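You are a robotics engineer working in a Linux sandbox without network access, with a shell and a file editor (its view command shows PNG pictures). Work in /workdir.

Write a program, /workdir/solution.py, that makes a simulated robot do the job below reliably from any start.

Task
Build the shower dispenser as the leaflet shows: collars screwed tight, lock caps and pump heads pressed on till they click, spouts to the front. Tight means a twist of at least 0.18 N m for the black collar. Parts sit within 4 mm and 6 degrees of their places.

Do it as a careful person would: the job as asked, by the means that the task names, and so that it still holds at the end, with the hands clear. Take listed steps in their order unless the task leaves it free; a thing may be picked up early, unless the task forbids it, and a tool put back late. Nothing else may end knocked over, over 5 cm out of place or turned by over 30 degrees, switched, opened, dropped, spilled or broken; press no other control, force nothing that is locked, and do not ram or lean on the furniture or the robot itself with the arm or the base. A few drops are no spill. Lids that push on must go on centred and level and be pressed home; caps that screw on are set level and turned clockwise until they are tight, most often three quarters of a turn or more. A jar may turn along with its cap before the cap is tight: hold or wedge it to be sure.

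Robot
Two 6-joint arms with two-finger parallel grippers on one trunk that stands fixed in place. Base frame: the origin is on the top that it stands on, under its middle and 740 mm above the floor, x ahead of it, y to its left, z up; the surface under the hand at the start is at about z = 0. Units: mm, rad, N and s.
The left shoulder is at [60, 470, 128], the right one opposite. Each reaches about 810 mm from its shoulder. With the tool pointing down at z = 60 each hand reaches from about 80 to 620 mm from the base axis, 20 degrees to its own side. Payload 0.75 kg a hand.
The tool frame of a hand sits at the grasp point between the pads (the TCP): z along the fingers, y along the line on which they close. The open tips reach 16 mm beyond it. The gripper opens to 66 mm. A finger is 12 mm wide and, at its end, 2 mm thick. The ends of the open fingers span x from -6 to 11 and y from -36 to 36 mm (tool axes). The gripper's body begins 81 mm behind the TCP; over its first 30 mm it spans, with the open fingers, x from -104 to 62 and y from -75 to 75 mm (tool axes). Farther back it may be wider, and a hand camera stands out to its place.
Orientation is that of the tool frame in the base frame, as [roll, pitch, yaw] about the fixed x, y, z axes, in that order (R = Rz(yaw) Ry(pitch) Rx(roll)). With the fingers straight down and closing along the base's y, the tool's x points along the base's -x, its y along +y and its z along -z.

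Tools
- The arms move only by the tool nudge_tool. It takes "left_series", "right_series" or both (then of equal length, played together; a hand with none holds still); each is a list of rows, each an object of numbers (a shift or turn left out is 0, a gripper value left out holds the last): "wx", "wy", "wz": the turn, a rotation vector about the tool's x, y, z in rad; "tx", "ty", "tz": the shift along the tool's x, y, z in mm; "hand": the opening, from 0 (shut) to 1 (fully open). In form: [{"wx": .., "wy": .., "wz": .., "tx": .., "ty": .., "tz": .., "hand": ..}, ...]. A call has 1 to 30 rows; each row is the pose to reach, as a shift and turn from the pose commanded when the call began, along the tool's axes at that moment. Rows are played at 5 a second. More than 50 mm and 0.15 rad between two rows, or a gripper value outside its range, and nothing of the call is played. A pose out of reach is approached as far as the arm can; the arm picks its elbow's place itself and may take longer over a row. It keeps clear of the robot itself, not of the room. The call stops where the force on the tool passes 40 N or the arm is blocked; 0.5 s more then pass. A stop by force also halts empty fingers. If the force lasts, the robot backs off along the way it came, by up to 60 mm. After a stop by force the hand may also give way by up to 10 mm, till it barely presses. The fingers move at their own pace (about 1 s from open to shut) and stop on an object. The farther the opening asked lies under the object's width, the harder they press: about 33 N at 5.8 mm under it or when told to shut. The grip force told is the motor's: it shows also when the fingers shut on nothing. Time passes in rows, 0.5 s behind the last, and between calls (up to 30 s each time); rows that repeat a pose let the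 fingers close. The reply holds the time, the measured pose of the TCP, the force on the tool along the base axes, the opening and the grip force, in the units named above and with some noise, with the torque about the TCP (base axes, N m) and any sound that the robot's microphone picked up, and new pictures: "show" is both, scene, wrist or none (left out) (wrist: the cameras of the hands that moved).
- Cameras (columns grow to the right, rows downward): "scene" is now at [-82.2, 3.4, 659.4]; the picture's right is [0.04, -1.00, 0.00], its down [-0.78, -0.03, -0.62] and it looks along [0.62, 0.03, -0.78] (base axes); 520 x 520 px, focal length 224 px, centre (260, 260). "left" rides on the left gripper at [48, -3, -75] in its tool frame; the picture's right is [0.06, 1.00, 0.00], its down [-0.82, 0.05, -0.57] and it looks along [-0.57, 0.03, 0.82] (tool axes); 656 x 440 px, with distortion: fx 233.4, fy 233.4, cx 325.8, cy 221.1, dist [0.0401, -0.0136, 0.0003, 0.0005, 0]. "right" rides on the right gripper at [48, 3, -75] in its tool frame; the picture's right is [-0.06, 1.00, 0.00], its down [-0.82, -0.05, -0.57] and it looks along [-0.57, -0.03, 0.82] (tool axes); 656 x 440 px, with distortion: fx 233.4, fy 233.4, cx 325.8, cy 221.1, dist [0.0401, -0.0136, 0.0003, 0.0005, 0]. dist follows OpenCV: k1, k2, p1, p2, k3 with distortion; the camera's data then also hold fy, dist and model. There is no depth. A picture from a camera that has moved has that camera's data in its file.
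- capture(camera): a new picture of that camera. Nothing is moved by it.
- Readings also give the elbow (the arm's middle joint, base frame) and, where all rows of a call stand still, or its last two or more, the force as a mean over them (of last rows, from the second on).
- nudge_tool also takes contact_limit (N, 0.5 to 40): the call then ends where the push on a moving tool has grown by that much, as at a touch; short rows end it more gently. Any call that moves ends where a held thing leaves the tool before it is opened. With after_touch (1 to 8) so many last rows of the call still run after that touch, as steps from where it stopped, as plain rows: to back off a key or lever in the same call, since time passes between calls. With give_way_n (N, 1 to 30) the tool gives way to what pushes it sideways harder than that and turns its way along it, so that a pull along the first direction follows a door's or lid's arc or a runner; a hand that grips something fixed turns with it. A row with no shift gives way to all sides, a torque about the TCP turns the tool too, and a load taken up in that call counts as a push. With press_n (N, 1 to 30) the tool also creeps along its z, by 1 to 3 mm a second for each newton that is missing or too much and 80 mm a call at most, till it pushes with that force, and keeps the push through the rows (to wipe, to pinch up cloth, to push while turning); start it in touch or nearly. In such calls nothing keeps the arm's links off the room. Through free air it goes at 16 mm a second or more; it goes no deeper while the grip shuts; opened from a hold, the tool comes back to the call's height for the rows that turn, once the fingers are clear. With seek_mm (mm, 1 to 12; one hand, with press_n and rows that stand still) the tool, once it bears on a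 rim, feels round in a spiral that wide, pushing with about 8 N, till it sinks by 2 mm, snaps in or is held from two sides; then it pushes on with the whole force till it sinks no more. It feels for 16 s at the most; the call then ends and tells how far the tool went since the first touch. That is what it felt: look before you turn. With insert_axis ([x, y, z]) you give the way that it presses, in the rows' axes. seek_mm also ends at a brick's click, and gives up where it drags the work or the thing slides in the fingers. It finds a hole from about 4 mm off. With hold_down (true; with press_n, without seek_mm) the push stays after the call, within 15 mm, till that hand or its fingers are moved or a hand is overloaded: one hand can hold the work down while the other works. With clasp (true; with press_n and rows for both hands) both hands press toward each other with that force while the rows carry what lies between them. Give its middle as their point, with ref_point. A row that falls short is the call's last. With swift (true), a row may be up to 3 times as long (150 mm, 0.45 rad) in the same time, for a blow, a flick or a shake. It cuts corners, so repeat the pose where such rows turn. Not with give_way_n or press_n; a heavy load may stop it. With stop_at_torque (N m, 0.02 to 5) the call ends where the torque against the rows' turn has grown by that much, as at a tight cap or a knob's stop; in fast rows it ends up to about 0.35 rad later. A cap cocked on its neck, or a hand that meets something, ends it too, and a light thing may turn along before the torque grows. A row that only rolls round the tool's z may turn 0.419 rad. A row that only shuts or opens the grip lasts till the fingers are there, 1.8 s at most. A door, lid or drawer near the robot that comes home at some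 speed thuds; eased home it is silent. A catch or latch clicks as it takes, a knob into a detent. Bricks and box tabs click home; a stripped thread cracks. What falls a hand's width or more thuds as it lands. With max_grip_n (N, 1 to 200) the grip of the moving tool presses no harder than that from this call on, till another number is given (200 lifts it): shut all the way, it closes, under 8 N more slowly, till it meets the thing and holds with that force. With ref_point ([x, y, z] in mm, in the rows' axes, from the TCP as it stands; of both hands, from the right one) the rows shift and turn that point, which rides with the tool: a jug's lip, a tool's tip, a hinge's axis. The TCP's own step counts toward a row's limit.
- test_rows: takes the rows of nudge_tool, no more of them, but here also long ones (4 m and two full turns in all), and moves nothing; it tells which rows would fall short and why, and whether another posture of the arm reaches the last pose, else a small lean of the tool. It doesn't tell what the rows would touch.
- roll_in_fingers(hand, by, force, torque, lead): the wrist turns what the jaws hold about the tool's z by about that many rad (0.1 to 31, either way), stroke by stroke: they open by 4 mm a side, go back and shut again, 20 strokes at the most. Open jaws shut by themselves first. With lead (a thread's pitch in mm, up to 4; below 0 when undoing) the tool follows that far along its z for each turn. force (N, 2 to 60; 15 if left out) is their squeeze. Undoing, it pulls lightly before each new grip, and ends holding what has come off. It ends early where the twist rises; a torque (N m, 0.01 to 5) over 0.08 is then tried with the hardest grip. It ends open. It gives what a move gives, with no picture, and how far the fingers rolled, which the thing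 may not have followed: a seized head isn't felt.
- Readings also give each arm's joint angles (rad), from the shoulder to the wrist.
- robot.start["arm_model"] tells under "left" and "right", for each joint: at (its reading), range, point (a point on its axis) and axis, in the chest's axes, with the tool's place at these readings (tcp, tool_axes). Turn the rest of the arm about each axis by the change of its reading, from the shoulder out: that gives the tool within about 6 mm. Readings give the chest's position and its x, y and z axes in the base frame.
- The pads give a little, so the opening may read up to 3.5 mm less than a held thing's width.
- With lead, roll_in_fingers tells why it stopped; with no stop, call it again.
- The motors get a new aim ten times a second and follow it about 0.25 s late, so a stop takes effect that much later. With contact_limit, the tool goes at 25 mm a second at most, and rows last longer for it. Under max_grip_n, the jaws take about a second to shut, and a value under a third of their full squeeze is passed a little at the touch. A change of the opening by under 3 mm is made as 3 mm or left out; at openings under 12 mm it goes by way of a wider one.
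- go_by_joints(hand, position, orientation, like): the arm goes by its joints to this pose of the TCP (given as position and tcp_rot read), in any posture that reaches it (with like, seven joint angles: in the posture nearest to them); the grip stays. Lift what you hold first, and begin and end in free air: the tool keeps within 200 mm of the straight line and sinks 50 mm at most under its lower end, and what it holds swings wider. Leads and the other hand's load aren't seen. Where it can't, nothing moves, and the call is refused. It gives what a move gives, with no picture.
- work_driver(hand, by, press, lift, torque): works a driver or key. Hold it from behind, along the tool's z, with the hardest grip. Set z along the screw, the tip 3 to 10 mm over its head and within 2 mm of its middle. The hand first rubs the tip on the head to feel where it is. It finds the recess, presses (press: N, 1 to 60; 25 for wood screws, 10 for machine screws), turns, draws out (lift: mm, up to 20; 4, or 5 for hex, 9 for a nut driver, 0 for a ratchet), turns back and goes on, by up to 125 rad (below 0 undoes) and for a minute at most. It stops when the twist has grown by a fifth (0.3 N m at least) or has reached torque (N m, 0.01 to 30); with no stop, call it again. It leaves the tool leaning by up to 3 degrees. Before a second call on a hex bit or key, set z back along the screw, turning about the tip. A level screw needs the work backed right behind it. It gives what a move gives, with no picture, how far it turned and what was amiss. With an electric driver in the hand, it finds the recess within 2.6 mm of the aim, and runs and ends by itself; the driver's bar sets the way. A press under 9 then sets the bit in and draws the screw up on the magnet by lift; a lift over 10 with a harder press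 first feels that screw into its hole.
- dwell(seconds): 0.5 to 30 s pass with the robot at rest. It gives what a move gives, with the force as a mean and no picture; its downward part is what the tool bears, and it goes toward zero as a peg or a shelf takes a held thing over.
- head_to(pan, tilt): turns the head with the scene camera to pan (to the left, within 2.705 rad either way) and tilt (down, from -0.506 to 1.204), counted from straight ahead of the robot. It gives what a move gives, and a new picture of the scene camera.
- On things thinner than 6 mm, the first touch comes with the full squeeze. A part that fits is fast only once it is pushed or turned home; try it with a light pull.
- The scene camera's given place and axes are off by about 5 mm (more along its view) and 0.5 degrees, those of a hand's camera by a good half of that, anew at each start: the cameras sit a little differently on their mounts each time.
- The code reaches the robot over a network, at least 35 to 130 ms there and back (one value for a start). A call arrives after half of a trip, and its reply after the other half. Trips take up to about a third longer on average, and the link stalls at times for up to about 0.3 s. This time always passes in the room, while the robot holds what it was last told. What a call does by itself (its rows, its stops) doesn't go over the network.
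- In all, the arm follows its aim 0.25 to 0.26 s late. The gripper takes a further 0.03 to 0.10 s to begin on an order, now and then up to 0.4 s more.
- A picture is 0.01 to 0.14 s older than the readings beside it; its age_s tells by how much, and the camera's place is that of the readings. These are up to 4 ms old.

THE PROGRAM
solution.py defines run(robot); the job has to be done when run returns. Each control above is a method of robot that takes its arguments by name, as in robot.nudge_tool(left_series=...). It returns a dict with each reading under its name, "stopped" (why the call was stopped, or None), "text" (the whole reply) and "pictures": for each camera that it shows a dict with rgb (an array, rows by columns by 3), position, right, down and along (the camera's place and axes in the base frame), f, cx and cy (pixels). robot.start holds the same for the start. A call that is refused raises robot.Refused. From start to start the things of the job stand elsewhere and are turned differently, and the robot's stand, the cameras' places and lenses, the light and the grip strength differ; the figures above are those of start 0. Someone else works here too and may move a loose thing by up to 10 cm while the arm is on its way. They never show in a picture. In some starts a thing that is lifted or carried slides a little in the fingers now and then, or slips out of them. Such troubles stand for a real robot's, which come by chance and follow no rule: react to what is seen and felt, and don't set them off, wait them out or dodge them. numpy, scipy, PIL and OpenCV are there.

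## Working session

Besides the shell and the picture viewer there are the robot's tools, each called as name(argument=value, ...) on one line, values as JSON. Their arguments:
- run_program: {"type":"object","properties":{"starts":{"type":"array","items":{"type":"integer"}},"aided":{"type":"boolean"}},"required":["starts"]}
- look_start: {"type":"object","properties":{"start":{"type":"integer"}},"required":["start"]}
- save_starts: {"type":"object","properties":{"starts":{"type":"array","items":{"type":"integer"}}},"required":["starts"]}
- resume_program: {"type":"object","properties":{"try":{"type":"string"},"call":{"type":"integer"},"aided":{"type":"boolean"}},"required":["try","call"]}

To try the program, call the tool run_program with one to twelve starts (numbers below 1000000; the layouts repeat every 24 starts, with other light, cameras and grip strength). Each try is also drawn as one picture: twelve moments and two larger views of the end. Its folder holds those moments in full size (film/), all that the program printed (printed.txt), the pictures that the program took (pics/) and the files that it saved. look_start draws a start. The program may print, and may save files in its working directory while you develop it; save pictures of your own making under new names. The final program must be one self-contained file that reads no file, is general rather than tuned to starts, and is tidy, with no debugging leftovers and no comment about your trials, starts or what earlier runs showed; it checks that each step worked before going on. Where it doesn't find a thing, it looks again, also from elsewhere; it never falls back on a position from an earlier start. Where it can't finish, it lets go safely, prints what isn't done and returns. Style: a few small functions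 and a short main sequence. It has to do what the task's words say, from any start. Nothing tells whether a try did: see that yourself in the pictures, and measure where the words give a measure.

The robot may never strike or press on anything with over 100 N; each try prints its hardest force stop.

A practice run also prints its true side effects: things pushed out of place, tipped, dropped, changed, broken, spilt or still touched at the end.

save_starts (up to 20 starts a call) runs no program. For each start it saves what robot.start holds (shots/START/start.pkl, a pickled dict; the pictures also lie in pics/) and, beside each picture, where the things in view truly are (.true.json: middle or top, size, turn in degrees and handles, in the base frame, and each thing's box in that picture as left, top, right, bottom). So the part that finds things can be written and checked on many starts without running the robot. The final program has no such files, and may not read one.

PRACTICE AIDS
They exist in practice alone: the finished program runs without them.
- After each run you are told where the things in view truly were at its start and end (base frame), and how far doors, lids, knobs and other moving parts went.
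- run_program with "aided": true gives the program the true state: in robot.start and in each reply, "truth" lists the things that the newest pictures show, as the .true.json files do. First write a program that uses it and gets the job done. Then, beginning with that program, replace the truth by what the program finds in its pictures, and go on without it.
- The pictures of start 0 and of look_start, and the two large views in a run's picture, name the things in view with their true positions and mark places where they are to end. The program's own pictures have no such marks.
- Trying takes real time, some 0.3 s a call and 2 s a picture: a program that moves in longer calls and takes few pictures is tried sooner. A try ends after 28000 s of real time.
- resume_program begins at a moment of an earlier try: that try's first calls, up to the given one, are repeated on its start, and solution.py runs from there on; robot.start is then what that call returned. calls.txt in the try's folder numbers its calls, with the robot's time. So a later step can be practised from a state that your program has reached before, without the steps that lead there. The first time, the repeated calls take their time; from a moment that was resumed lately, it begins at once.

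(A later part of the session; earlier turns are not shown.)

```bash
cd /workdir && ls && cat lib0.py kin.py body.py && ls runs runs/006_start0 && cat runs/006_start0/printed.txt | cut -c1-260 | head -120
```

```text
baseV.pkl
baseV2.pkl
baseV3.pkl
bm.py
body.py
cam.py
crop.py
ev.py
fingG.pkl
fingV.pkl
kin.py
lib0.py
mont.py
pics
runs
shots
show.py
solution.py
start0
t1.py
t2.py
t3.py
t4.py
t5.py
t6.py
t7.py
t8.py
t9.py
tab.py
v
z.py
import numpy as np, pickle, time, cv2
from scipy.spatial.transform import Rotation as Rot
LOG=[]
def rot(rpy): return Rot.from_euler('xyz',rpy).as_matrix()
def down(yaw=0.,pitch=0.):
    return Rot.from_euler('z',yaw).as_matrix()@Rot.from_euler('y',-pitch).as_matrix()@np.diag([-1.,1,-1])
class Arm:
    def __init__(s,robot,side):
        s.r=robot; s.side=side; s.last=robot.start
        s.p=np.array(robot.start[side+'_position'],float); s.R=rot(robot.start[side+'_tcp_rot'])
    def meas(s): return np.array(s.last[s.side+'_position']),rot(s.last[s.side+'_tcp_rot'])
    def go(s,p=None,R=None,hand=None,step=30,astep=0.14,hold=0,tag='',**kw):
        p=s.p if p is None else np.array(p,float); R=s.R if R is None else R
        while True:
            d=s.R.T@(p-s.p); w=Rot.from_matrix(s.R.T@R).as_rotvec()
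            n=max(1,int(np.ceil(max(np.linalg.norm(d)/step,np.linalg.norm(w)/astep))))
            m=min(n,30-hold); rows=[]
            for i in list(range(1,m+1))+[m]*hold:
                f=i/n; row=dict(zip(['tx','ty','tz','wx','wy','wz'],map(float,np.r_[d*f,w*f])))
                if hand is not None: row['hand']=hand
                rows.append(row)
            k=dict(kw)
            if m<n: k.pop('show',None)
            t=time.time()
            s.last=s.r.nudge_tool(**{s.side+'_series':rows},**k)
            s.p=s.p+s.R@d*m/n; s.R=s.R@Rot.from_rotvec(w*m/n).as_matrix()
            mp,mR=s.meas()
            print(tag,s.side,'t',s.last['time'],'cmd',s.p.round(1),'err',(mp-s.p).round(1),np.degrees(Rot.from_matrix(mR@s.R.T).as_rotvec()).round(2),'F',s.last[s.side+'_force'],'w',s.last[s.side+'_width'],s.last['stopped'],'real %.1f'%(time.time()-t))
            LOG.append(dict(tag=tag,side=s.side,p=s.p.copy(),R=s.R.copy(),rep=s.last))
            if m==n or s.last['stopped']: return s.last
def dump(): pickle.dump(LOG,open('log.pkl','wb'))
import numpy as np, pickle
from scipy.spatial.transform import Rotation as Rot
np.set_printoptions(precision=2,suppress=True,linewidth=180)
J=[0,1,3,4,5,6]
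def rot(rpy): return Rot.from_euler('xyz',rpy).as_matrix()
def rv(w): return Rot.from_rotvec(w).as_matrix()
class Kin:
    def __init__(s,start,side):
        m=start['arm_model'][side]
        s.q0=np.array(m['at'])[J]; s.pt=np.array(m['point'])[J]; s.ax=np.array(m['axis'])[J]
        s.ax/=np.linalg.norm(s.ax,axis=1)[:,None]
        s.tcp=np.array(m['tcp']); s.R0=Rot.from_matrix(np.array(m['tool_axes']).T).as_matrix()
        s.c=np.array(start['chest position']); s.C=np.array(start['chest axes']).T
    def fk(s,q,jac=False):
        R=s.C.copy(); t=s.c.copy(); A=[];P=[]
        for a,p,d in zip(s.ax,s.pt,q-s.q0):
            A.append(R@a);P.append(R@p+t)
            Q=rv(a*d); t=R@(p-Q@p)+t; R=R@Q
        p=R@s.tcp+t; R=R@s.R0
        if jac:
            A=np.array(A);P=np.array(P)
            return p,R,np.vstack([np.cross(A,p-P).T,A.T]),A,P
        return p,R
    def ik(s,p,R,q):
        q=np.array(q,float)
        for _ in range(30):
            p1,R1,Jm,_,_=s.fk(q,True)
            e=np.r_[p-p1,Rot.from_matrix(R@R1.T).as_rotvec()]
            d=np.linalg.solve(Jm,e); q+=d*min(1,0.3/np.abs(d).max())
            if np.abs(d).max()<1e-6: break
        return q
def run(robot):
    L=Arm(robot,'left'); R=Arm(robot,'right')
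    LOG.append(dict(tag='start',side='left',rep=robot.start,p=L.p,R=L.R))
    def log(A,tag): LOG.append(dict(tag=tag,side=A.side,p=A.p.copy(),R=A.R.copy(),rep=A.last))
    def byj(A,p,Rm):
        A.last=robot.go_by_joints(hand=A.side,position=list(map(float,p)),orientation=list(map(float,Rot.from_matrix(Rm).as_euler('xyz'))))
        A.p=np.array(p,float);A.R=Rm; log(A,'byj')
    byj(L,[300,300,250],down()); byj(R,[300,-300,250],down())
    K={A.side:Kin(robot.start,A.side) for A in(L,R)}
    rng=np.random.default_rng(1)
    for n in range(16):
        r=rng.uniform(280,520);a=rng.uniform(-0.3,0.75);z=rng.uniform(170,210);pit=rng.choice([0,0,0.5]);yaw=rng.uniform(-.5,.5)
        for A,sg in((L,1),(R,-1)):
            A.go([60+r*np.cos(a)*(0.8 if r*np.cos(a)>400 else 1),sg*(470-r*np.sin(a)),z],down(-sg*(a+yaw),pit),step=45,tag='far')
        s=rng.choice([-1,1],6)
        for sgn in(1,-1):
            ser={}
            for A in(L,R):
                k=K[A.side];q=k.ik(A.p,A.R,np.array(A.last[A.side+'_joint angles'])[J]);rows=[]
                for f in(.5,.8,.9,1):
                    p,Rm=k.fk(q+f*sgn*s*np.array([.025,.065,.045,.025,.025,.025]))
                    rows.append(dict(zip(['tx','ty','tz','wx','wy','wz'],map(float,np.r_[A.R.T@(p-A.p),Rot.from_matrix(A.R.T@Rm).as_rotvec()]))))
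                ser[A.side+'_series']=rows;A.p,A.R=p,Rm
            rep=robot.nudge_tool(**ser)
            for A in(L,R): A.last=rep;log(A,'near')
    # look at each other
    L.go([250,130,200],down(-1.57,0.9)); R.go([250,-130,200],down(0,0),hold=2); LOG.append(dict(tag='see',side='left',p=L.p,R=L.R,rep=robot.capture(camera='left')))
    L.go([300,300,250],down())
    # press on the table
    R.go([250,-40,100],down(0.5),hand=0); R.go([180,-30,60]); R.go([180,-30,0],step=5,tag='touch')
    k=K['right'];q0=k.ik(R.p,R.R,np.array(R.last['right_joint angles'])[J]);qm=np.array(R.last['right_joint angles'])[J]
    Jm=k.fk(qm,True)[2]
    for F in(5,10,15,20,10,0):
        R.go(*k.fk(q0-Jm[2]/1000*F/80),step=6,hold=3,tag='press%d'%F); print(R.last['text'][-330:-130])
    R.go([180,-30,60],down(0.5),tag='up'); R.go([180,-30,15],step=5,tag='touch')
    R.go(hold=14,press_n=20,tag='press_n'); print(R.last['text'])
    R.go(hold=3,tag='after'); R.go(R.p+[0,0,60],tag='after'); R.go(R.p+[0,0,40],tag='after')
    byj(R,[180,-30,70],down(0.5))
    R.go([180,-30,-30],step=5,contact_limit=8,tag='cl'); print(R.last['text'])
    R.go(hold=3,tag='after'); R.go(R.p+[0,0,60],tag='after')
    dump()
runs:
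002_start1
004_start0
005_start0
005_start6
006_start0
006_start18
006_start6

runs/006_start0:
calls.txt
film
film.png
log.pkl
pics
printed.txt
solution.py
far left t 4.7 cmd [368.6 211.1 175.8] err [-1.   2.2  0. ] [0.32 0.54 0.31] F [1.0, 0.1, 2.9] w 66.1 None real 1.4
far right t 6.5 cmd [ 368.6 -211.1  175.8] err [ 0.1 -1.   1.3] [-0.19  0.29 -0.83] F [0.7, 0.1, 4.2] w 66.1 None real 1.1
far left t 11.8 cmd [456.9 580.3 200.1] err [-1.8 -3.  -5.3] [-0.32  0.45 -0.13] F [-7.6, -2.4, -3.6] w 66.1 None real 2.8
far right t 14.3 cmd [ 456.9 -580.3  200.1] err [-2.4  3.6 -6.3] [0.38 0.73 0.13] F [-10.0, 3.0, -5.0] w 66.1 None real 3.1
far left t 18.5 cmd [443.9 531.7 186.1] err [  1.   1. -11.] [-0.51  2.21  0.18] F [7.3, 1.2, 1.7] w 66.1 None real 2.3
far right t 19.9 cmd [ 443.9 -531.7  186.1] err [  1.7  -0.8 -11.4] [ 0.32  2.29 -0.06] F [9.5, -1.2, 1.8] w 66.1 None real 1.5
far left t 25.2 cmd [450.9 134.2 199. ] err [ 0.6  3.1 -8.7] [0.48 0.65 0.6 ] F [-9.9, 8.6, -5.2] w 66.1 None real 3.2
far right t 27.6 cmd [ 450.9 -134.2  199. ] err [-1.3 -3.9 -7.9] [-0.69  0.61 -0.42] F [-11.8, -10.3, -6.2] w 66.1 None real 2.5
far left t 33.0 cmd [457.5 541.6 194.9] err [-2.7 -1.9 -8.2] [-0.06  1.32 -0.04] F [-5.9, -0.5, -3.7] w 66.1 None real 3.0
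far right t 35.7 cmd [ 457.5 -541.6  194.9] err [-0.9  3.4 -9.7] [0.07 1.6  0.22] F [-8.2, 1.5, -5.3] w 66.1 None real 2.6
far left t 39.5 cmd [439.6 560.7 195.7] err [  2.6  -1.4 -13.7] [-0.46  2.25  0.21] F [10.2, 1.6, 1.9] w 66.1 None real 1.4
far right t 40.5 cmd [ 439.6 -560.7  195.7] err [  3.1   0.8 -14.5] [ 0.54  2.08 -0.16] F [11.9, -2.3, 2.7] w 66.1 None real 1.4
far left t 45.0 cmd [451.1 375.8 200.1] err [-1.9  2.4 -5.3] [0.19 0.69 0.26] F [-9.2, 1.2, -4.1] w 66.1 None real 1.7
far right t 46.6 cmd [ 451.1 -375.8  200.1] err [-3.2 -2.5 -6.1] [-0.21  0.95 -0.26] F [-9.8, -2.0, -4.5] w 66.1 None real 1.8
far left t 50.9 cmd [436.2 516.8 173.3] err [  0.8  -1.5 -12. ] [-0.24  2.14 -0.36] F [9.3, 1.9, 1.0] w 66.1 None real 1.6
far right t 52.3 cmd [ 436.2 -516.8  173.3] err [  0.8   2.2 -12.8] [0.25 1.9  0.13] F [11.4, -1.4, 2.8] w 66.1 None real 1.5
far left t 56.2 cmd [391.1 569.7 195.8] err [  3.6  -2.  -10.8] [-0.32  1.22 -0.54] F [7.9, 3.0, 0.8] w 66.1 None real 1.4
far right t 57.2 cmd [ 391.1 -569.7  195.8] err [  3.9   1.5 -10.5] [0.64 1.75 0.6 ] F [9.9, -3.2, 2.4] w 66.1 None real 1.0
far left t 62.7 cmd [418.3 160.9 176. ] err [-0.9  3.5 -5.7] [0.37 0.59 0.2 ] F [-7.4, 6.8, -3.3] w 66.1 None real 3.7
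far right t 65.3 cmd [ 418.3 -160.9  176. ] err [-1.3 -4.1 -7.1] [-0.48  0.72 -0.26] F [-10.5, -8.2, -4.9] w 66.1 None real 3.6
far left t 69.9 cmd [322.5 356.8 206.8] err [ 2.4 -2.1 -5.2] [ 0.71  1.32 -0.11] F [5.6, -1.5, 3.0] w 66.1 None real 1.8
far right t 71.5 cmd [ 322.5 -356.8  206.8] err [ 0.2  2.2 -5.1] [-0.63  1.24  0.11] F [7.0, 2.1, 2.5] w 66.1 None real 1.9
far left t 75.4 cmd [338.  290.7 172.5] err [-4.2  4.1 -4. ] [0.53 0.98 0.04] F [-5.1, 2.9, -2.3] w 66.1 None real 1.3
far right t 76.5 cmd [ 338.  -290.7  172.5] err [-4.9 -4.2 -4.5] [-0.31  0.8  -0.04] F [-7.3, -2.5, -2.7] w 66.1 None real 1.2
far left t 82.1 cmd [414.5 520.1 185.9] err [-3.6 -1.5 -5.3] [-0.09  0.52 -0.37] F [-7.4, -1.1, -2.6] w 66.1 None real 4.3
far right t 84.7 cmd [ 414.5 -520.1  185.9] err [-3.7  3.2 -4. ] [0.28 0.51 0.65] F [-9.1, 1.2, -4.5] w 66.1 None real 3.5
far left t 89.4 cmd [392.4 304.6 196.2] err [-1.8  2.5 -4.5] [0.36 0.97 0.58] F [-6.7, 3.4, -4.2] w 66.1 None real 2.2
far right t 91.2 cmd [ 392.4 -304.6  196.2] err [-3.4 -3.6 -5.7] [-0.28  0.63 -0.81] F [-7.9, -4.5, -3.6] w 66.1 None real 2.7
far left t 95.6 cmd [408.8 373.1 177.9] err [-0.8 -1.8 -9. ] [ 0.57  1.82 -0.44] F [5.9, -2.4, 1.2] w 66.1 None real 1.7
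far right t 97.3 cmd [ 408.8 -373.1  177.9] err [ 0.3  2.7 -9.7] [-0.38  2.11  0.43] F [8.9, 3.8, 2.3] w 66.1 None real 1.6
far left t 101.9 cmd [396.4 275.8 175.1] err [-2.2  3.2 -4.1] [0.21 0.35 0.31] F [-6.8, 3.6, -3.9] w 66.1 None real 1.9
far right t 103.5 cmd [ 396.4 -275.8  175.1] err [-2.5 -3.4 -5.4] [-0.62  0.34 -0.37] F [-7.7, -5.1, -4.1] w 66.1 None real 1.8
 left t 109.2 cmd [250. 130. 200.] err [ 1.6  1.3 -6.5] [1.14 0.57 0.19] F [4.6, -2.9, 2.4] w 66.1 None real 3.2
 right t 111.6 cmd [ 250. -130.  200.] err [ 0.2 -3.4 -4.7] [-0.49  0.29 -0.09] F [-4.6, -8.7, -5.0] w 66.1 None real 3.3
 left t 114.9 cmd [300. 300. 250.] err [-2.7 -0.4 -3.4] [ 0.21  0.29 -0.61] F [-4.2, 3.1, -4.3] w 66.1 None real 3.6
 right t 116.5 cmd [250. -40. 100.] err [-0.9 -5.9 -5.2] [-1.07  0.46 -0.42] F [-4.3, -10.4, -0.8] w 0.0 None real 1.8
 right t 117.8 cmd [180. -30.  60.] err [ 1.9 -1.1 -2.5] [-0.47  0.07  0.03] F [1.4, 4.2, 3.4] w 0.0 None real 0.9
touch right t 120.8 cmd [180. -30.   0.] err [ 0.9 -0.1 16.9] [ 0.47 -0.2  -0.02] F [-1.0, -7.2, 34.2] w 0.0 None real 4.6
press5 right t 122.0 cmd [177.4 -39.5 -16.9] err [ 4.5  7.6 34.2] [ 2.71 -1.01  0.04] F [-1.5, -4.8, 0.5] w 0.0 stopped in row 4 (right hand): the force on the tool passed its limit at 50 N (the readings are from after the stop); the commanded pose is now the 
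84]
chest position: [0.1, 0.1, 127.9]
chest axes: [[1.0, 0.0, 0.0], [0.0, 1.0, 0.0], [0.0, 0.0, 1.0]]
head pan, tilt: [0.044, 0.899]
stops so far: 1, the hardest at 50 N
stopped in row 4 (right hand):
press10 right t 124.0 cmd [174.6 -49.7 -33.2] err [ 7.4 18.9 50.3] [ 5.6  -1.61 -0.08] F [2.9, 8.9, 18.0] w 0.0 None real 2.7
oint angles: [1.3, 0.487, 0.0, 1.6, -0.002, 1.042, 0.801]
right_elbow: [110.9, -283.9, 365.2]
right joints allow a turn about the tool's z of: [2.269, -3.84]
chest position: [0.1, 0.1, 127.9]
chest ax
press15 right t 126.0 cmd [171.7 -60.4 -49. ] err [10.2 29.6 66. ] [ 8.2  -2.36 -0.07] F [4.2, 11.7, 27.3] w 0.0 None real 1.5
nt angles: [1.3, 0.487, 0.0, 1.604, -0.002, 1.038, 0.801]
right_elbow: [110.9, -283.9, 365.2]
right joints allow a turn about the tool's z of: [2.269, -3.84]
chest position: [0.1, 0.1, 127.9]
chest ax
press20 right t 127.2 cmd [168.6 -71.8 -64.1] err [13.5 40.9 81.3] [10.71 -3.08 -0.01] F [-0.2, -4.4, 1.0] w 0.0 stopped in row 3 (right hand): the force on the tool passed its limit at 42 N (the readings are from after the stop); the commanded pose is now the
84]
chest position: [0.1, 0.1, 127.9]
chest axes: [[1.0, 0.0, 0.0], [0.0, 1.0, 0.0], [0.0, 0.0, 1.0]]
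head pan, tilt: [0.044, 0.899]
stops so far: 2, the hardest at 50 N
stopped in row 3 (right hand):
press10 right t 129.9 cmd [174.6 -49.7 -33.2] err [10.4 30.2 70.2] [ 8.76 -2.49 -0.07] F [0.1, 1.9, -4.5] w 0.0 None real 1.6
ight_joint angles: [1.3, 0.457, 0.0, 1.58, -0.002, 1.037, 0.803]
right_elbow: [110.0, -291.0, 371.1]
right joints allow a turn about the tool's z of: [2.269, -3.84]
chest position: [0.1, 0.1, 127.9]
c
press0 right t 132.5 cmd [180. -30.   0.] err [ 8.7 23.5 72. ] [ 8.61 -2.5  -0.13] F [0.1, -0.2, -5.1] w 0.0 None real 3.1
right_joint angles: [1.3, 0.4, 0.0, 1.553, -0.002, 1.033, 0.803]
right_elbow: [106.1, -304.0, 381.0]
right joints allow a turn about the tool's z of: [2.269, -3.84]
chest position: [0.1, 0.1, 127.9]
c
up right t 133.5 cmd [180. -30.  60.] err [ 6.6 15.8 71.2] [ 9.   -2.62 -0.15] F [-0.1, -0.1, -5.6] w 0.0 None real 1.1
touch right t 135.9 cmd [180. -30.  15.] err [ 9.6 27.  96.9] [11.64 -3.35 -0.12] F [2.3, 2.1, 4.4] w 0.0 None real 1.9
press_n right t 139.5 cmd [180. -30.  15.] err [13.8 43.3 18.8] [11.64 -3.35 -0.12] F [0.6, 2.8, 3.1] w 0.0 None real 3.2
time: 139.5
left_position: [298.1, 300.0, 247.7]
left_tcp_rot: [3.138, -0.007, 3.135]
left_force: [-1.0, -1.0, -0.6]
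left_mean force: [-0.2, -0.07, -0.14]
left_ft_torque: [-0.02, -0.05, 0.0]
left_width: 66.1
left_grip_force: 0.1
left_joint angles: [0.62, -0.215, 0.0, 1.74, 0.002, 1.625, 0.611]
left_elbow: [55.8, 473.1, 434.0]
right_position: [193.8, 13.3, 33.8]
right_tcp_rot: [2.99, 0.148, -2.655]
right_force: [0.6, 2.8, 3.1]
right_mean force: [0.54, 1.89, 3.74]
right_ft_torque: [-0.17, 0.1, -0.01]
right_width: 0.0
right_grip_force: 0.1
right_joint angles: [1.302, 0.485, 0.0, 1.56, -0.002, 0.885, 0.803]
right_elbow: [111.0, -284.9, 366.0]
right joints allow a turn about the tool's z of: [2.269, -3.84]
chest position: [0.1, 0.1, 127.9]
chest axes: [[1.0, 0.0, 0.0], [0.0, 1.0, 0.0], [0.0, 0.0, 1.0]]
head pan, tilt: [0.044, 0.899]
stops so far: 2, the hardest at 50 N
after right t 140.9 cmd [180. -30.  15.] err [13.7 42.9 18.1] [11.64 -3.35 -0.12] F [0.6, 1.1, 4.2] w 0.0 None real 1.6
after right t 141.9 cmd [180. -30.  75.] err [ 9.1 26.5 -7.2] [ 8.95 -2.64 -0.1 ] F [0.0, -0.8, -5.5] w 0.0 None real 1.0
after right t 143.0 cmd [180. -30. 115.] err [ 7.1 18.8 -8.2] [ 8.95 -2.64 -0.1 ] F [-0.2, -0.1, -5.2] w 0.0 None real 0.9
cl right t 147.3 cmd [180. -30. -30.] err [ 0.9 -0.3 47. ] [-0.28 -0.15 -0.02] F [-1.0, -4.9, -0.9] w 0.0 stopped in row 13 (right hand): the force on the tool changed by as much as was asked; the commanded pose now lies on the row's line, as far along as the 
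time: 147.3
left_position: [298.1, 300.0, 247.6]
left_tcp_rot: [3.138, -0.007, 3.135]
left_force: [-0.6, -0.9, 0.6]
left_ft_torque: [0.0, -0.02, 0.02]
left_width: 66.1
left_grip_force: 0.2
left_joint angles: [0.62, -0.215, 0.0, 1.74, 0.002, 1.625, 0.611]
left_elbow: [55.8, 473.1, 434.0]
right_position: [180.9, -30.3, 17.0]
right_tcp_rot: [-3.136, 0.0, -2.642]
right_force: [-1.0, -4.9, -0.9]
right_ft_torque: [0.19, -0.01, -0.01]
```

```bash
cd /workdir && cat cam.py ev.py bm.py t5.py show.py crop.py tab.py
```

```text
from kin import *
import cv2, json
class Cam:
    def __init__(s,d,rgb=None):
        s.p=np.array(d['position'],float)
        s.R=Rot.from_matrix(np.array([d['right'],d['down'],d['along']]).T).as_matrix()
        s.f=d['f'];s.c=np.array([d['cx'],d['cy']]);s.k=np.array(d.get('dist',[0]*5),float); s.rgb=d.get('rgb',rgb)
    def pix(s,X):
        x=X[...,0]/X[...,2];y=X[...,1]/X[...,2];r=x*x+y*y;k=s.k
        g=1+k[0]*r+k[1]*r*r
        return np.stack([x*g+2*k[2]*x*y+k[3]*(r+2*x*x),y*g+k[2]*(r+2*y*y)+2*k[3]*x*y],-1)*s.f+s.c
    def proj(s,X,d=np.zeros(6)):
        return s.pix((np.asarray(X,float)-s.p-d[:3])@(rv(d[3:])@s.R))
    def ray(s,uv):
        uv=np.asarray(uv,float); n=(uv-s.c)/s.f; X=np.concatenate([n,np.ones_like(n[...,:1])],-1)
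        for _ in range(8): X[...,:2]-=(s.pix(X)-uv)/s.f
        return X
def load(f): return Cam(json.load(open(f+'.json')),cv2.imread(f+'.png')[...,::-1].copy())
from cam import *
def undist(c):
    K=np.array([[c.f,0,c.c[0]],[0,c.f,c.c[1]],[0,0,1]])
    m=cv2.initUndistortRectifyMap(K,c.k,None,K,c.rgb.shape[1::-1],cv2.CV_32FC1)
    c.rgb=cv2.remap(c.rgb,*m,cv2.INTER_CUBIC); c.k=c.k*0; return c
def edges(img,uv,n,reach,signed=True):
    t=np.arange(-reach-1,reach+1.01,0.5); tg=n[:,::-1]*[1,-1]
    pr=0
    for o in(-1,0,1):
        P=(uv[:,None]+t[None,:,None]*n[:,None]+o*tg[:,None]).astype(np.float32)
        pr=pr+cv2.remap(img,P[...,0],P[...,1],cv2.INTER_LINEAR,borderMode=cv2.BORDER_REPLICATE)/3
    g=pr[:,:-2]-pr[:,2:]; t=t[1:-1]
    if not signed: g=np.abs(g)
    i=np.argmax(g[:,1:-1]*np.exp(-0.5*(t[1:-1]/reach)**2),1)+1; r=np.arange(len(uv))
    a,b,c=g[r,i-1],g[r,i],g[r,i+1]
    ok=(b>=a)&(b>=c)
    return t[i]+0.5*np.clip(0.5*(a-c)/np.minimum(a-2*b+c,-1e-9),-1,1),b*ok
from ev import *
from scipy.optimize import least_squares
NOM={'left':(np.array([47.7,-3.1,-75.3]),rv([-0.4902,-0.4616,1.4601])),'right':(np.array([47.7,3.1,-75.3]),rv([-0.4691,-0.4982,1.5746]))}
FG,FD=pickle.load(open('fingG.pkl','rb'))
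def box(x0,x1,y0,y1,z0,z1): return np.array([[x,y,z] for z in(z0,z1) for x,y in[(x0,y0),(x1,y0),(x1,y1),(x0,y1)]],float)
def cyl(x,y,r,z0,z1,n=24):
    a=np.arange(n)*2*np.pi/n
    return np.array([[x+r*np.cos(t),y+r*np.sin(t),z] for z in(z0,z1) for t in a])
def fmask(c,side,key,w):
    d=FD[key];k=Cam.__new__(Cam);k.__dict__=dict(c.__dict__);k.p,k.R=NOM[side]
    m=np.zeros((440,656),np.uint8)
    for sg in(1,-1):
        A=np.array([[-1.1,0,16],[8.6,0,16],[8.6,2,16],[18.6,24.3,-34.6],[-31,7,-62],[-31,30,-62],[0,30,-66]])
        B=np.array([[24.5,y,-44] for y in(7,27)]+[[26,y,-54] for y in(7,27)]+[[-20,y,-64] for y in(7,27)])
        for Q in(A,B): cv2.fillConvexPoly(m,cv2.convexHull(np.clip(k.proj((Q+[0,w/2,0])*[1,sg,1],d),-3000,3000).astype(np.int32)),1)
    m=cv2.dilate(m,np.ones((9,9),np.uint8)); m[:8]=1;m[-8:]=1;m[:,:10]=1;m[:,-10:]=1
    return m
NAMES='xf xb hy T pw pz pitch py pr shz pinr pinz pd'.split()
PAR=np.array([-52.1,43.5,145,5,29,30.8,77.5,123.7,7,84.7,3.5,102,29.])
def solids(P):
    g=type('o',(),dict(zip(NAMES,P)))
    S=[box(g.xf,g.xb,-g.hy,g.hy,0,g.T)]+[box(-g.pd,g.pd,y-g.pw,y+g.pw,g.T,g.pz) for y in(g.pitch,0,-g.pitch)]
    for y in(g.py,-g.py): S+=[cyl(0,y,g.pr,g.T,g.shz),cyl(0,y,g.pinr,g.shz,g.pinz)]
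    return S
def sample(c,d,S,mask,rims=True,step=5):
    """returns list of (solid,i,j,t,sign) samples"""
    UV=[c.proj(s,d) for s in S]; out=[]
    H=[cv2.convexHull(u.astype(np.float32),returnPoints=False)[:,0] for u in UV]
    ok=[((s-c.p-d[:3])@(rv(d[3:])@c.R))[:,2].min()>15 for s in S]
    dist=[np.linalg.norm(s.mean(0)[:2]-c.p[:2]) for s in S]
    for k,(u,h) in enumerate(zip(UV,H)):
        if not ok[k]: continue
        ed=[(a,b,'sil') for a,b in zip(h,np.roll(h,-1))]
        if 1<=k<=3 and rims: ed+=[(4+i,4+(i+1)%4,'rim') for i in range(4)]
        for a,b,kind in ed:
            L=np.linalg.norm(u[b]-u[a]);n=int(L/step)
            if n<2: continue
            tg=(u[b]-u[a])/L;nr=np.array([tg[1],-tg[0]])
            cen=u.mean(0) if kind=='sil' else u[4:].mean(0)
            if nr@(u[a]-cen)<0: nr=-nr
            for t in (np.arange(n)+.5)/n:
                X=S[k][a]+t*(S[k][b]-S[k][a]);p=c.proj(X,d)
                if not(0<=p[0]<655 and 0<=p[1]<439) or mask[int(p[1]),int(p[0])]: continue
                ins=[j for j in range(len(S)) if j!=k and ok[j] and cv2.pointPolygonTest(UV[j][H[j]].astype(np.float32),tuple(map(float,p)),True)>-2]
                if kind=='sil':
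                    if k<4 and ins: continue
                    if k>=4 and [j for j in ins if j>0]: continue
                    out.append((k,a,b,t,nr,1 if k<4 else 0))
                else:
                    if [j for j in ins if j>3] or 0 not in ins or cv2.pointPolygonTest(UV[0][H[0]].astype(np.float32),tuple(map(float,p)),True)<3: continue
                    out.append((k,a,b,t,nr,-1))
    return out
def points(S,sm): return np.array([S[k][a]+t*(S[k][b]-S[k][a]) for k,a,b,t,_,_ in sm])
def meas(v,d,S,reach):
    sm=sample(v['c'],d,S,v['mask'],rims=reach<5)
    if len(sm)<10: return None
    uv=v['c'].proj(points(S,sm),d);n=np.array([s[4] for s in sm]);pol=np.array([s[5] for s in sm])
    off=np.zeros(len(sm));st=off.copy()
    for p,img,sg in[(1,v['img'],True),(-1,-v['img'],True),(0,v['img'],False)]:
        i=pol==p
        if i.any(): off[i],st[i]=edges(img,uv[i],n[i],reach,sg)
    w=np.where(pol==1,1.*(st>1.0),np.where(pol==-1,.5*(st>.15),.5*(st>.3)*(reach<5)))
    return sm,uv+off[:,None]*n,n,w
def fitview(v,S,reaches,sig=np.array([10,10,10,.06,.06,.06])):
    for reach in reaches:
        m=meas(v,v['d'],S,reach)
        if m is None: v['n']=0; return
        X=points(S,m[0])
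        s=least_squares(lambda d:np.r_[((v['c'].proj(X,d)-m[1])*m[2]).sum(1)*m[3]/(reach/8),d/sig],v['d'],loss='cauchy',x_scale=sig)
        v['d']=s.x
    r=((v['c'].proj(X,v['d'])-m[1])*m[2]).sum(1);v['n']=int(((m[3]>0)&(np.abs(r)<1)).sum());v['N']=len(r);v['rms']=np.median(np.abs(r[m[3]>0]))
    Jm=s.jac;v['cov']=np.linalg.inv(Jm.T@Jm)
def draw(v,S):
    im=(255*(v['c'].rgb/255.)**.6).astype(np.uint8);im[v['mask']>0,2]=90
    sm=sample(v['c'],v['d'],S,v['mask'])
    if sm:
        for u in v['c'].proj(points(S,sm),v['d']): im[int(round(u[1])),int(round(u[0]))]=(255,0,0)
    return im[::-1,::-1,::-1]
from ev import *
from scipy.optimize import least_squares
V=pickle.load(open('fingV.pkl','rb')); keys=sorted({v['key'] for v in V})
NOM={'left':(np.array([47.7,-3.1,-75.3]),rv([-0.4902,-0.4616,1.4601])),'right':(np.array([47.7,3.1,-75.3]),rv([-0.4691,-0.4982,1.5746]))}
# edges: a,b
G=np.array([[-6,0,16],[-30,7,-50],[4,0,16],[4,2,16],[16,20,-37],[22.8,0,-46],[22.8,22,-46]],float)
E=[(0,1,.04,.8,24,1),(0,2,.2,.8,6,-1),(3,4,.05,.8,20,-1),(5,6,.45,.9,8,-1)]
def samples(G,w):
    P=[];T=[]
    for sg in(1,-1):
        for a,b,t0,t1,n,o in E:
            A=(G[a]+[0,w/2,0])*[1,sg,1];B=(G[b]+[0,w/2,0])*[1,sg,1]
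            t=np.linspace(t0,t1,n)[:,None];P.append(A+t*(B-A));T.append(np.tile((B-A)/np.linalg.norm(B-A)*o*sg,(n,1)))
    return np.vstack(P),np.vstack(T)
def measure(v,G,d,reach):
    c=v['c'];P,T=samples(G,v['w']);uv=c.proj(P,d);t=c.proj(P+T*.1,d)-uv;t/=np.linalg.norm(t,axis=1)[:,None];n=t[:,::-1]*[1,-1]*SG
    off,st=edges(v['img'],uv,n,reach); ok=(st>0.8)&(uv>3).all(1)&(uv<[652,436]).all(1)
    return uv+off[:,None]*n,n,ok
SG=-1
for v in V: v['c'].p,v['c'].R=NOM[v['key'][1]]
D={k:np.zeros(6) for k in keys}
sig=np.array([4,4,4,.005,.005,.005])
def fitcam(k,reaches):
    for reach in reaches:
        M=[(v,measure(v,G,D[k],reach)) for v in V if v['key']==k]
        def r(d): return np.r_[np.concatenate([(((v['c'].proj(samples(G,v['w'])[0],d)-m[0])*m[1]).sum(1))[m[2]] for v,m in M])/ (reach/10),d/sig]
        D[k]=least_squares(r,D[k],loss='soft_l1',x_scale=sig).x
    return M
v=V[0];P,T=samples(G,66);uv=v['c'].proj(P);t=v['c'].proj(P+T)-uv;n=t[:,::-1]*[1,-1];print(uv[[5,26,35,52]],n[[5,26,35,52]])
import sys
SG=int(sys.argv[1])
for k in keys: fitcam(k,[45,30,15,8,4])
for it in range(3):
    MM=[(v,measure(v,G,D[v['key']],4 if it else 6)) for v in V]
    G0=G.copy()
    def r(x):
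        g=x[:21].reshape(7,3);d=x[21:].reshape(-1,6)
        return np.r_[np.concatenate([(((v['c'].proj(samples(g,v['w'])[0],d[keys.index(v['key'])])-m[0])*m[1]).sum(1))[m[2]] for v,m in MM])/.4,(d/sig).ravel(),(g-G0).ravel()/3,g[0,1]*30,(g[0,2]-16)*30,(g[2,2]-16)*30,(g[3,2]-16)*30,(g[3,0]-g[2,0])*30,(g[5,[0,2]]-g[6,[0,2]])*30]
    s=least_squares(r,np.r_[G.ravel(),np.ravel([D[k] for k in keys])],loss='soft_l1',x_scale=np.r_[np.ones(21),np.tile(sig,len(keys))],max_nfev=8)
    G=s.x[:21].reshape(7,3);d=s.x[21:].reshape(-1,6);D=dict(zip(keys,d));print(G,np.median(np.abs(s.fun))*.4,d.mean(0),d.std(0)*[1,1,1,57,57,57])
for k in keys[:14]: print(k,D[k]*[1,1,1,57,57,57])
ims=[]
for v in [V[0],V[13],V[23],V[49]]:
    im=v['c'].rgb.copy()
    for u in v['c'].proj(samples(G,v['w'])[0],D[v['key']]): cv2.circle(im,tuple(u.round().astype(int).tolist()),1,(255,0,0),-1)
    ims.append(im[::-1,::-1,::-1][:290])
cv2.imwrite('v/a.png',np.vstack([np.hstack(ims[:2]),np.hstack(ims[2:])]))
pickle.dump((G,D),open('fingG.pkl','wb'))
import sys,cv2,numpy as np,glob,os
# show.py run out cols scale ids...
run,out,cols,sc=sys.argv[1],sys.argv[2],int(sys.argv[3]),float(sys.argv[4])
d=run if os.path.isdir(run) else glob.glob(f'runs/{run}*')[0]
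ims=[]
for i in sys.argv[5:]:
    crop=None
    if ':' in i:
        i,c=i.split(':'); crop=list(map(int,c.split(',')))
    fs=sorted(glob.glob(f'{d}/pics/{i}*.png'))
    for f in fs:
        im=cv2.imread(f)
        if 'scene' not in f: im=im[::-1,::-1]
        if crop: im=im[crop[1]:crop[3],crop[0]:crop[2]]
        im=cv2.resize(im,None,fx=sc,fy=sc,interpolation=cv2.INTER_CUBIC)
        cv2.putText(im,os.path.basename(f)[:-4],(5,20),0,0.6,(0,0,255),2); ims.append(im)
H=max(i.shape[0] for i in ims);W=max(i.shape[1] for i in ims)
ims=[cv2.copyMakeBorder(i,0,H-i.shape[0],0,W-i.shape[1],cv2.BORDER_CONSTANT) for i in ims]
while len(ims)%cols: ims.append(ims[0]*0)
cv2.imwrite(f'v/{out}.png',np.vstack([np.hstack(ims[i:i+cols]) for i in range(0,len(ims),cols)]))
import sys,cv2,numpy as np
# crop.py out gamma scale file:x0,y0,x1,y1 ...   (coordinates in the picture turned by 180 deg), stacked vertically, with ticks
out,g,sc=sys.argv[1],float(sys.argv[2]),float(sys.argv[3]); ims=[]
for a in sys.argv[4:]:
    f,c=a.split(':'); x0,y0,x1,y1=map(int,c.split(','))
    im=cv2.imread(f)
    if 'scene' not in f: im=im[::-1,::-1]
    im=(255*(im[y0:y1,x0:x1]/255.)**g).astype(np.uint8)
    im=cv2.resize(im,None,fx=sc,fy=sc,interpolation=cv2.INTER_CUBIC)
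    for x in range((x0+19)//20*20,x1,20):
        X=int((x-x0+.5)*sc); cv2.line(im,(X,0),(X,8),(0,0,255),1); cv2.putText(im,str(x),(X-12,20),0,0.4,(0,0,255),1)
    for y in range((y0+19)//20*20,y1,20):
        Y=int((y-y0+.5)*sc); cv2.line(im,(0,Y),(8,Y),(0,0,255),1); cv2.putText(im,str(y),(10,Y+4),0,0.4,(0,0,255),1)
    ims.append(im)
W=max(i.shape[1] for i in ims)
cv2.imwrite(f'v/{out}.png',np.vstack([cv2.copyMakeBorder(i,0,4,0,W-i.shape[1],cv2.BORDER_CONSTANT) for i in ims]))
import json,pickle
for s in range(24):
    th={}
    seen=[]
    for c in ['scene','left','right']:
        for t in json.load(open(f'shots/{s}/pics/000_{c}.true.json'))['things']:
            k=(t['name'],tuple(t['centre']))
            if k not in seen:
                seen.append(k); th.setdefault(t['name'],[]).append((*[int(x) for x in t['centre'][:2]],int(t['yaw'])))
    d=pickle.load(open(f'shots/{s}/start.pkl','rb'))
    print(s,d['left_position'],d['right_position'],d['pictures']['scene']['position'],d['pictures']['scene']['f'],d['head pan, tilt'], d['pictures']['left']['f'],d['pictures']['right']['f'])
    print('   ',' | '.join(f"{k.replace('dispenser ','')}:{v}" for k,v in sorted(th.items())))
```

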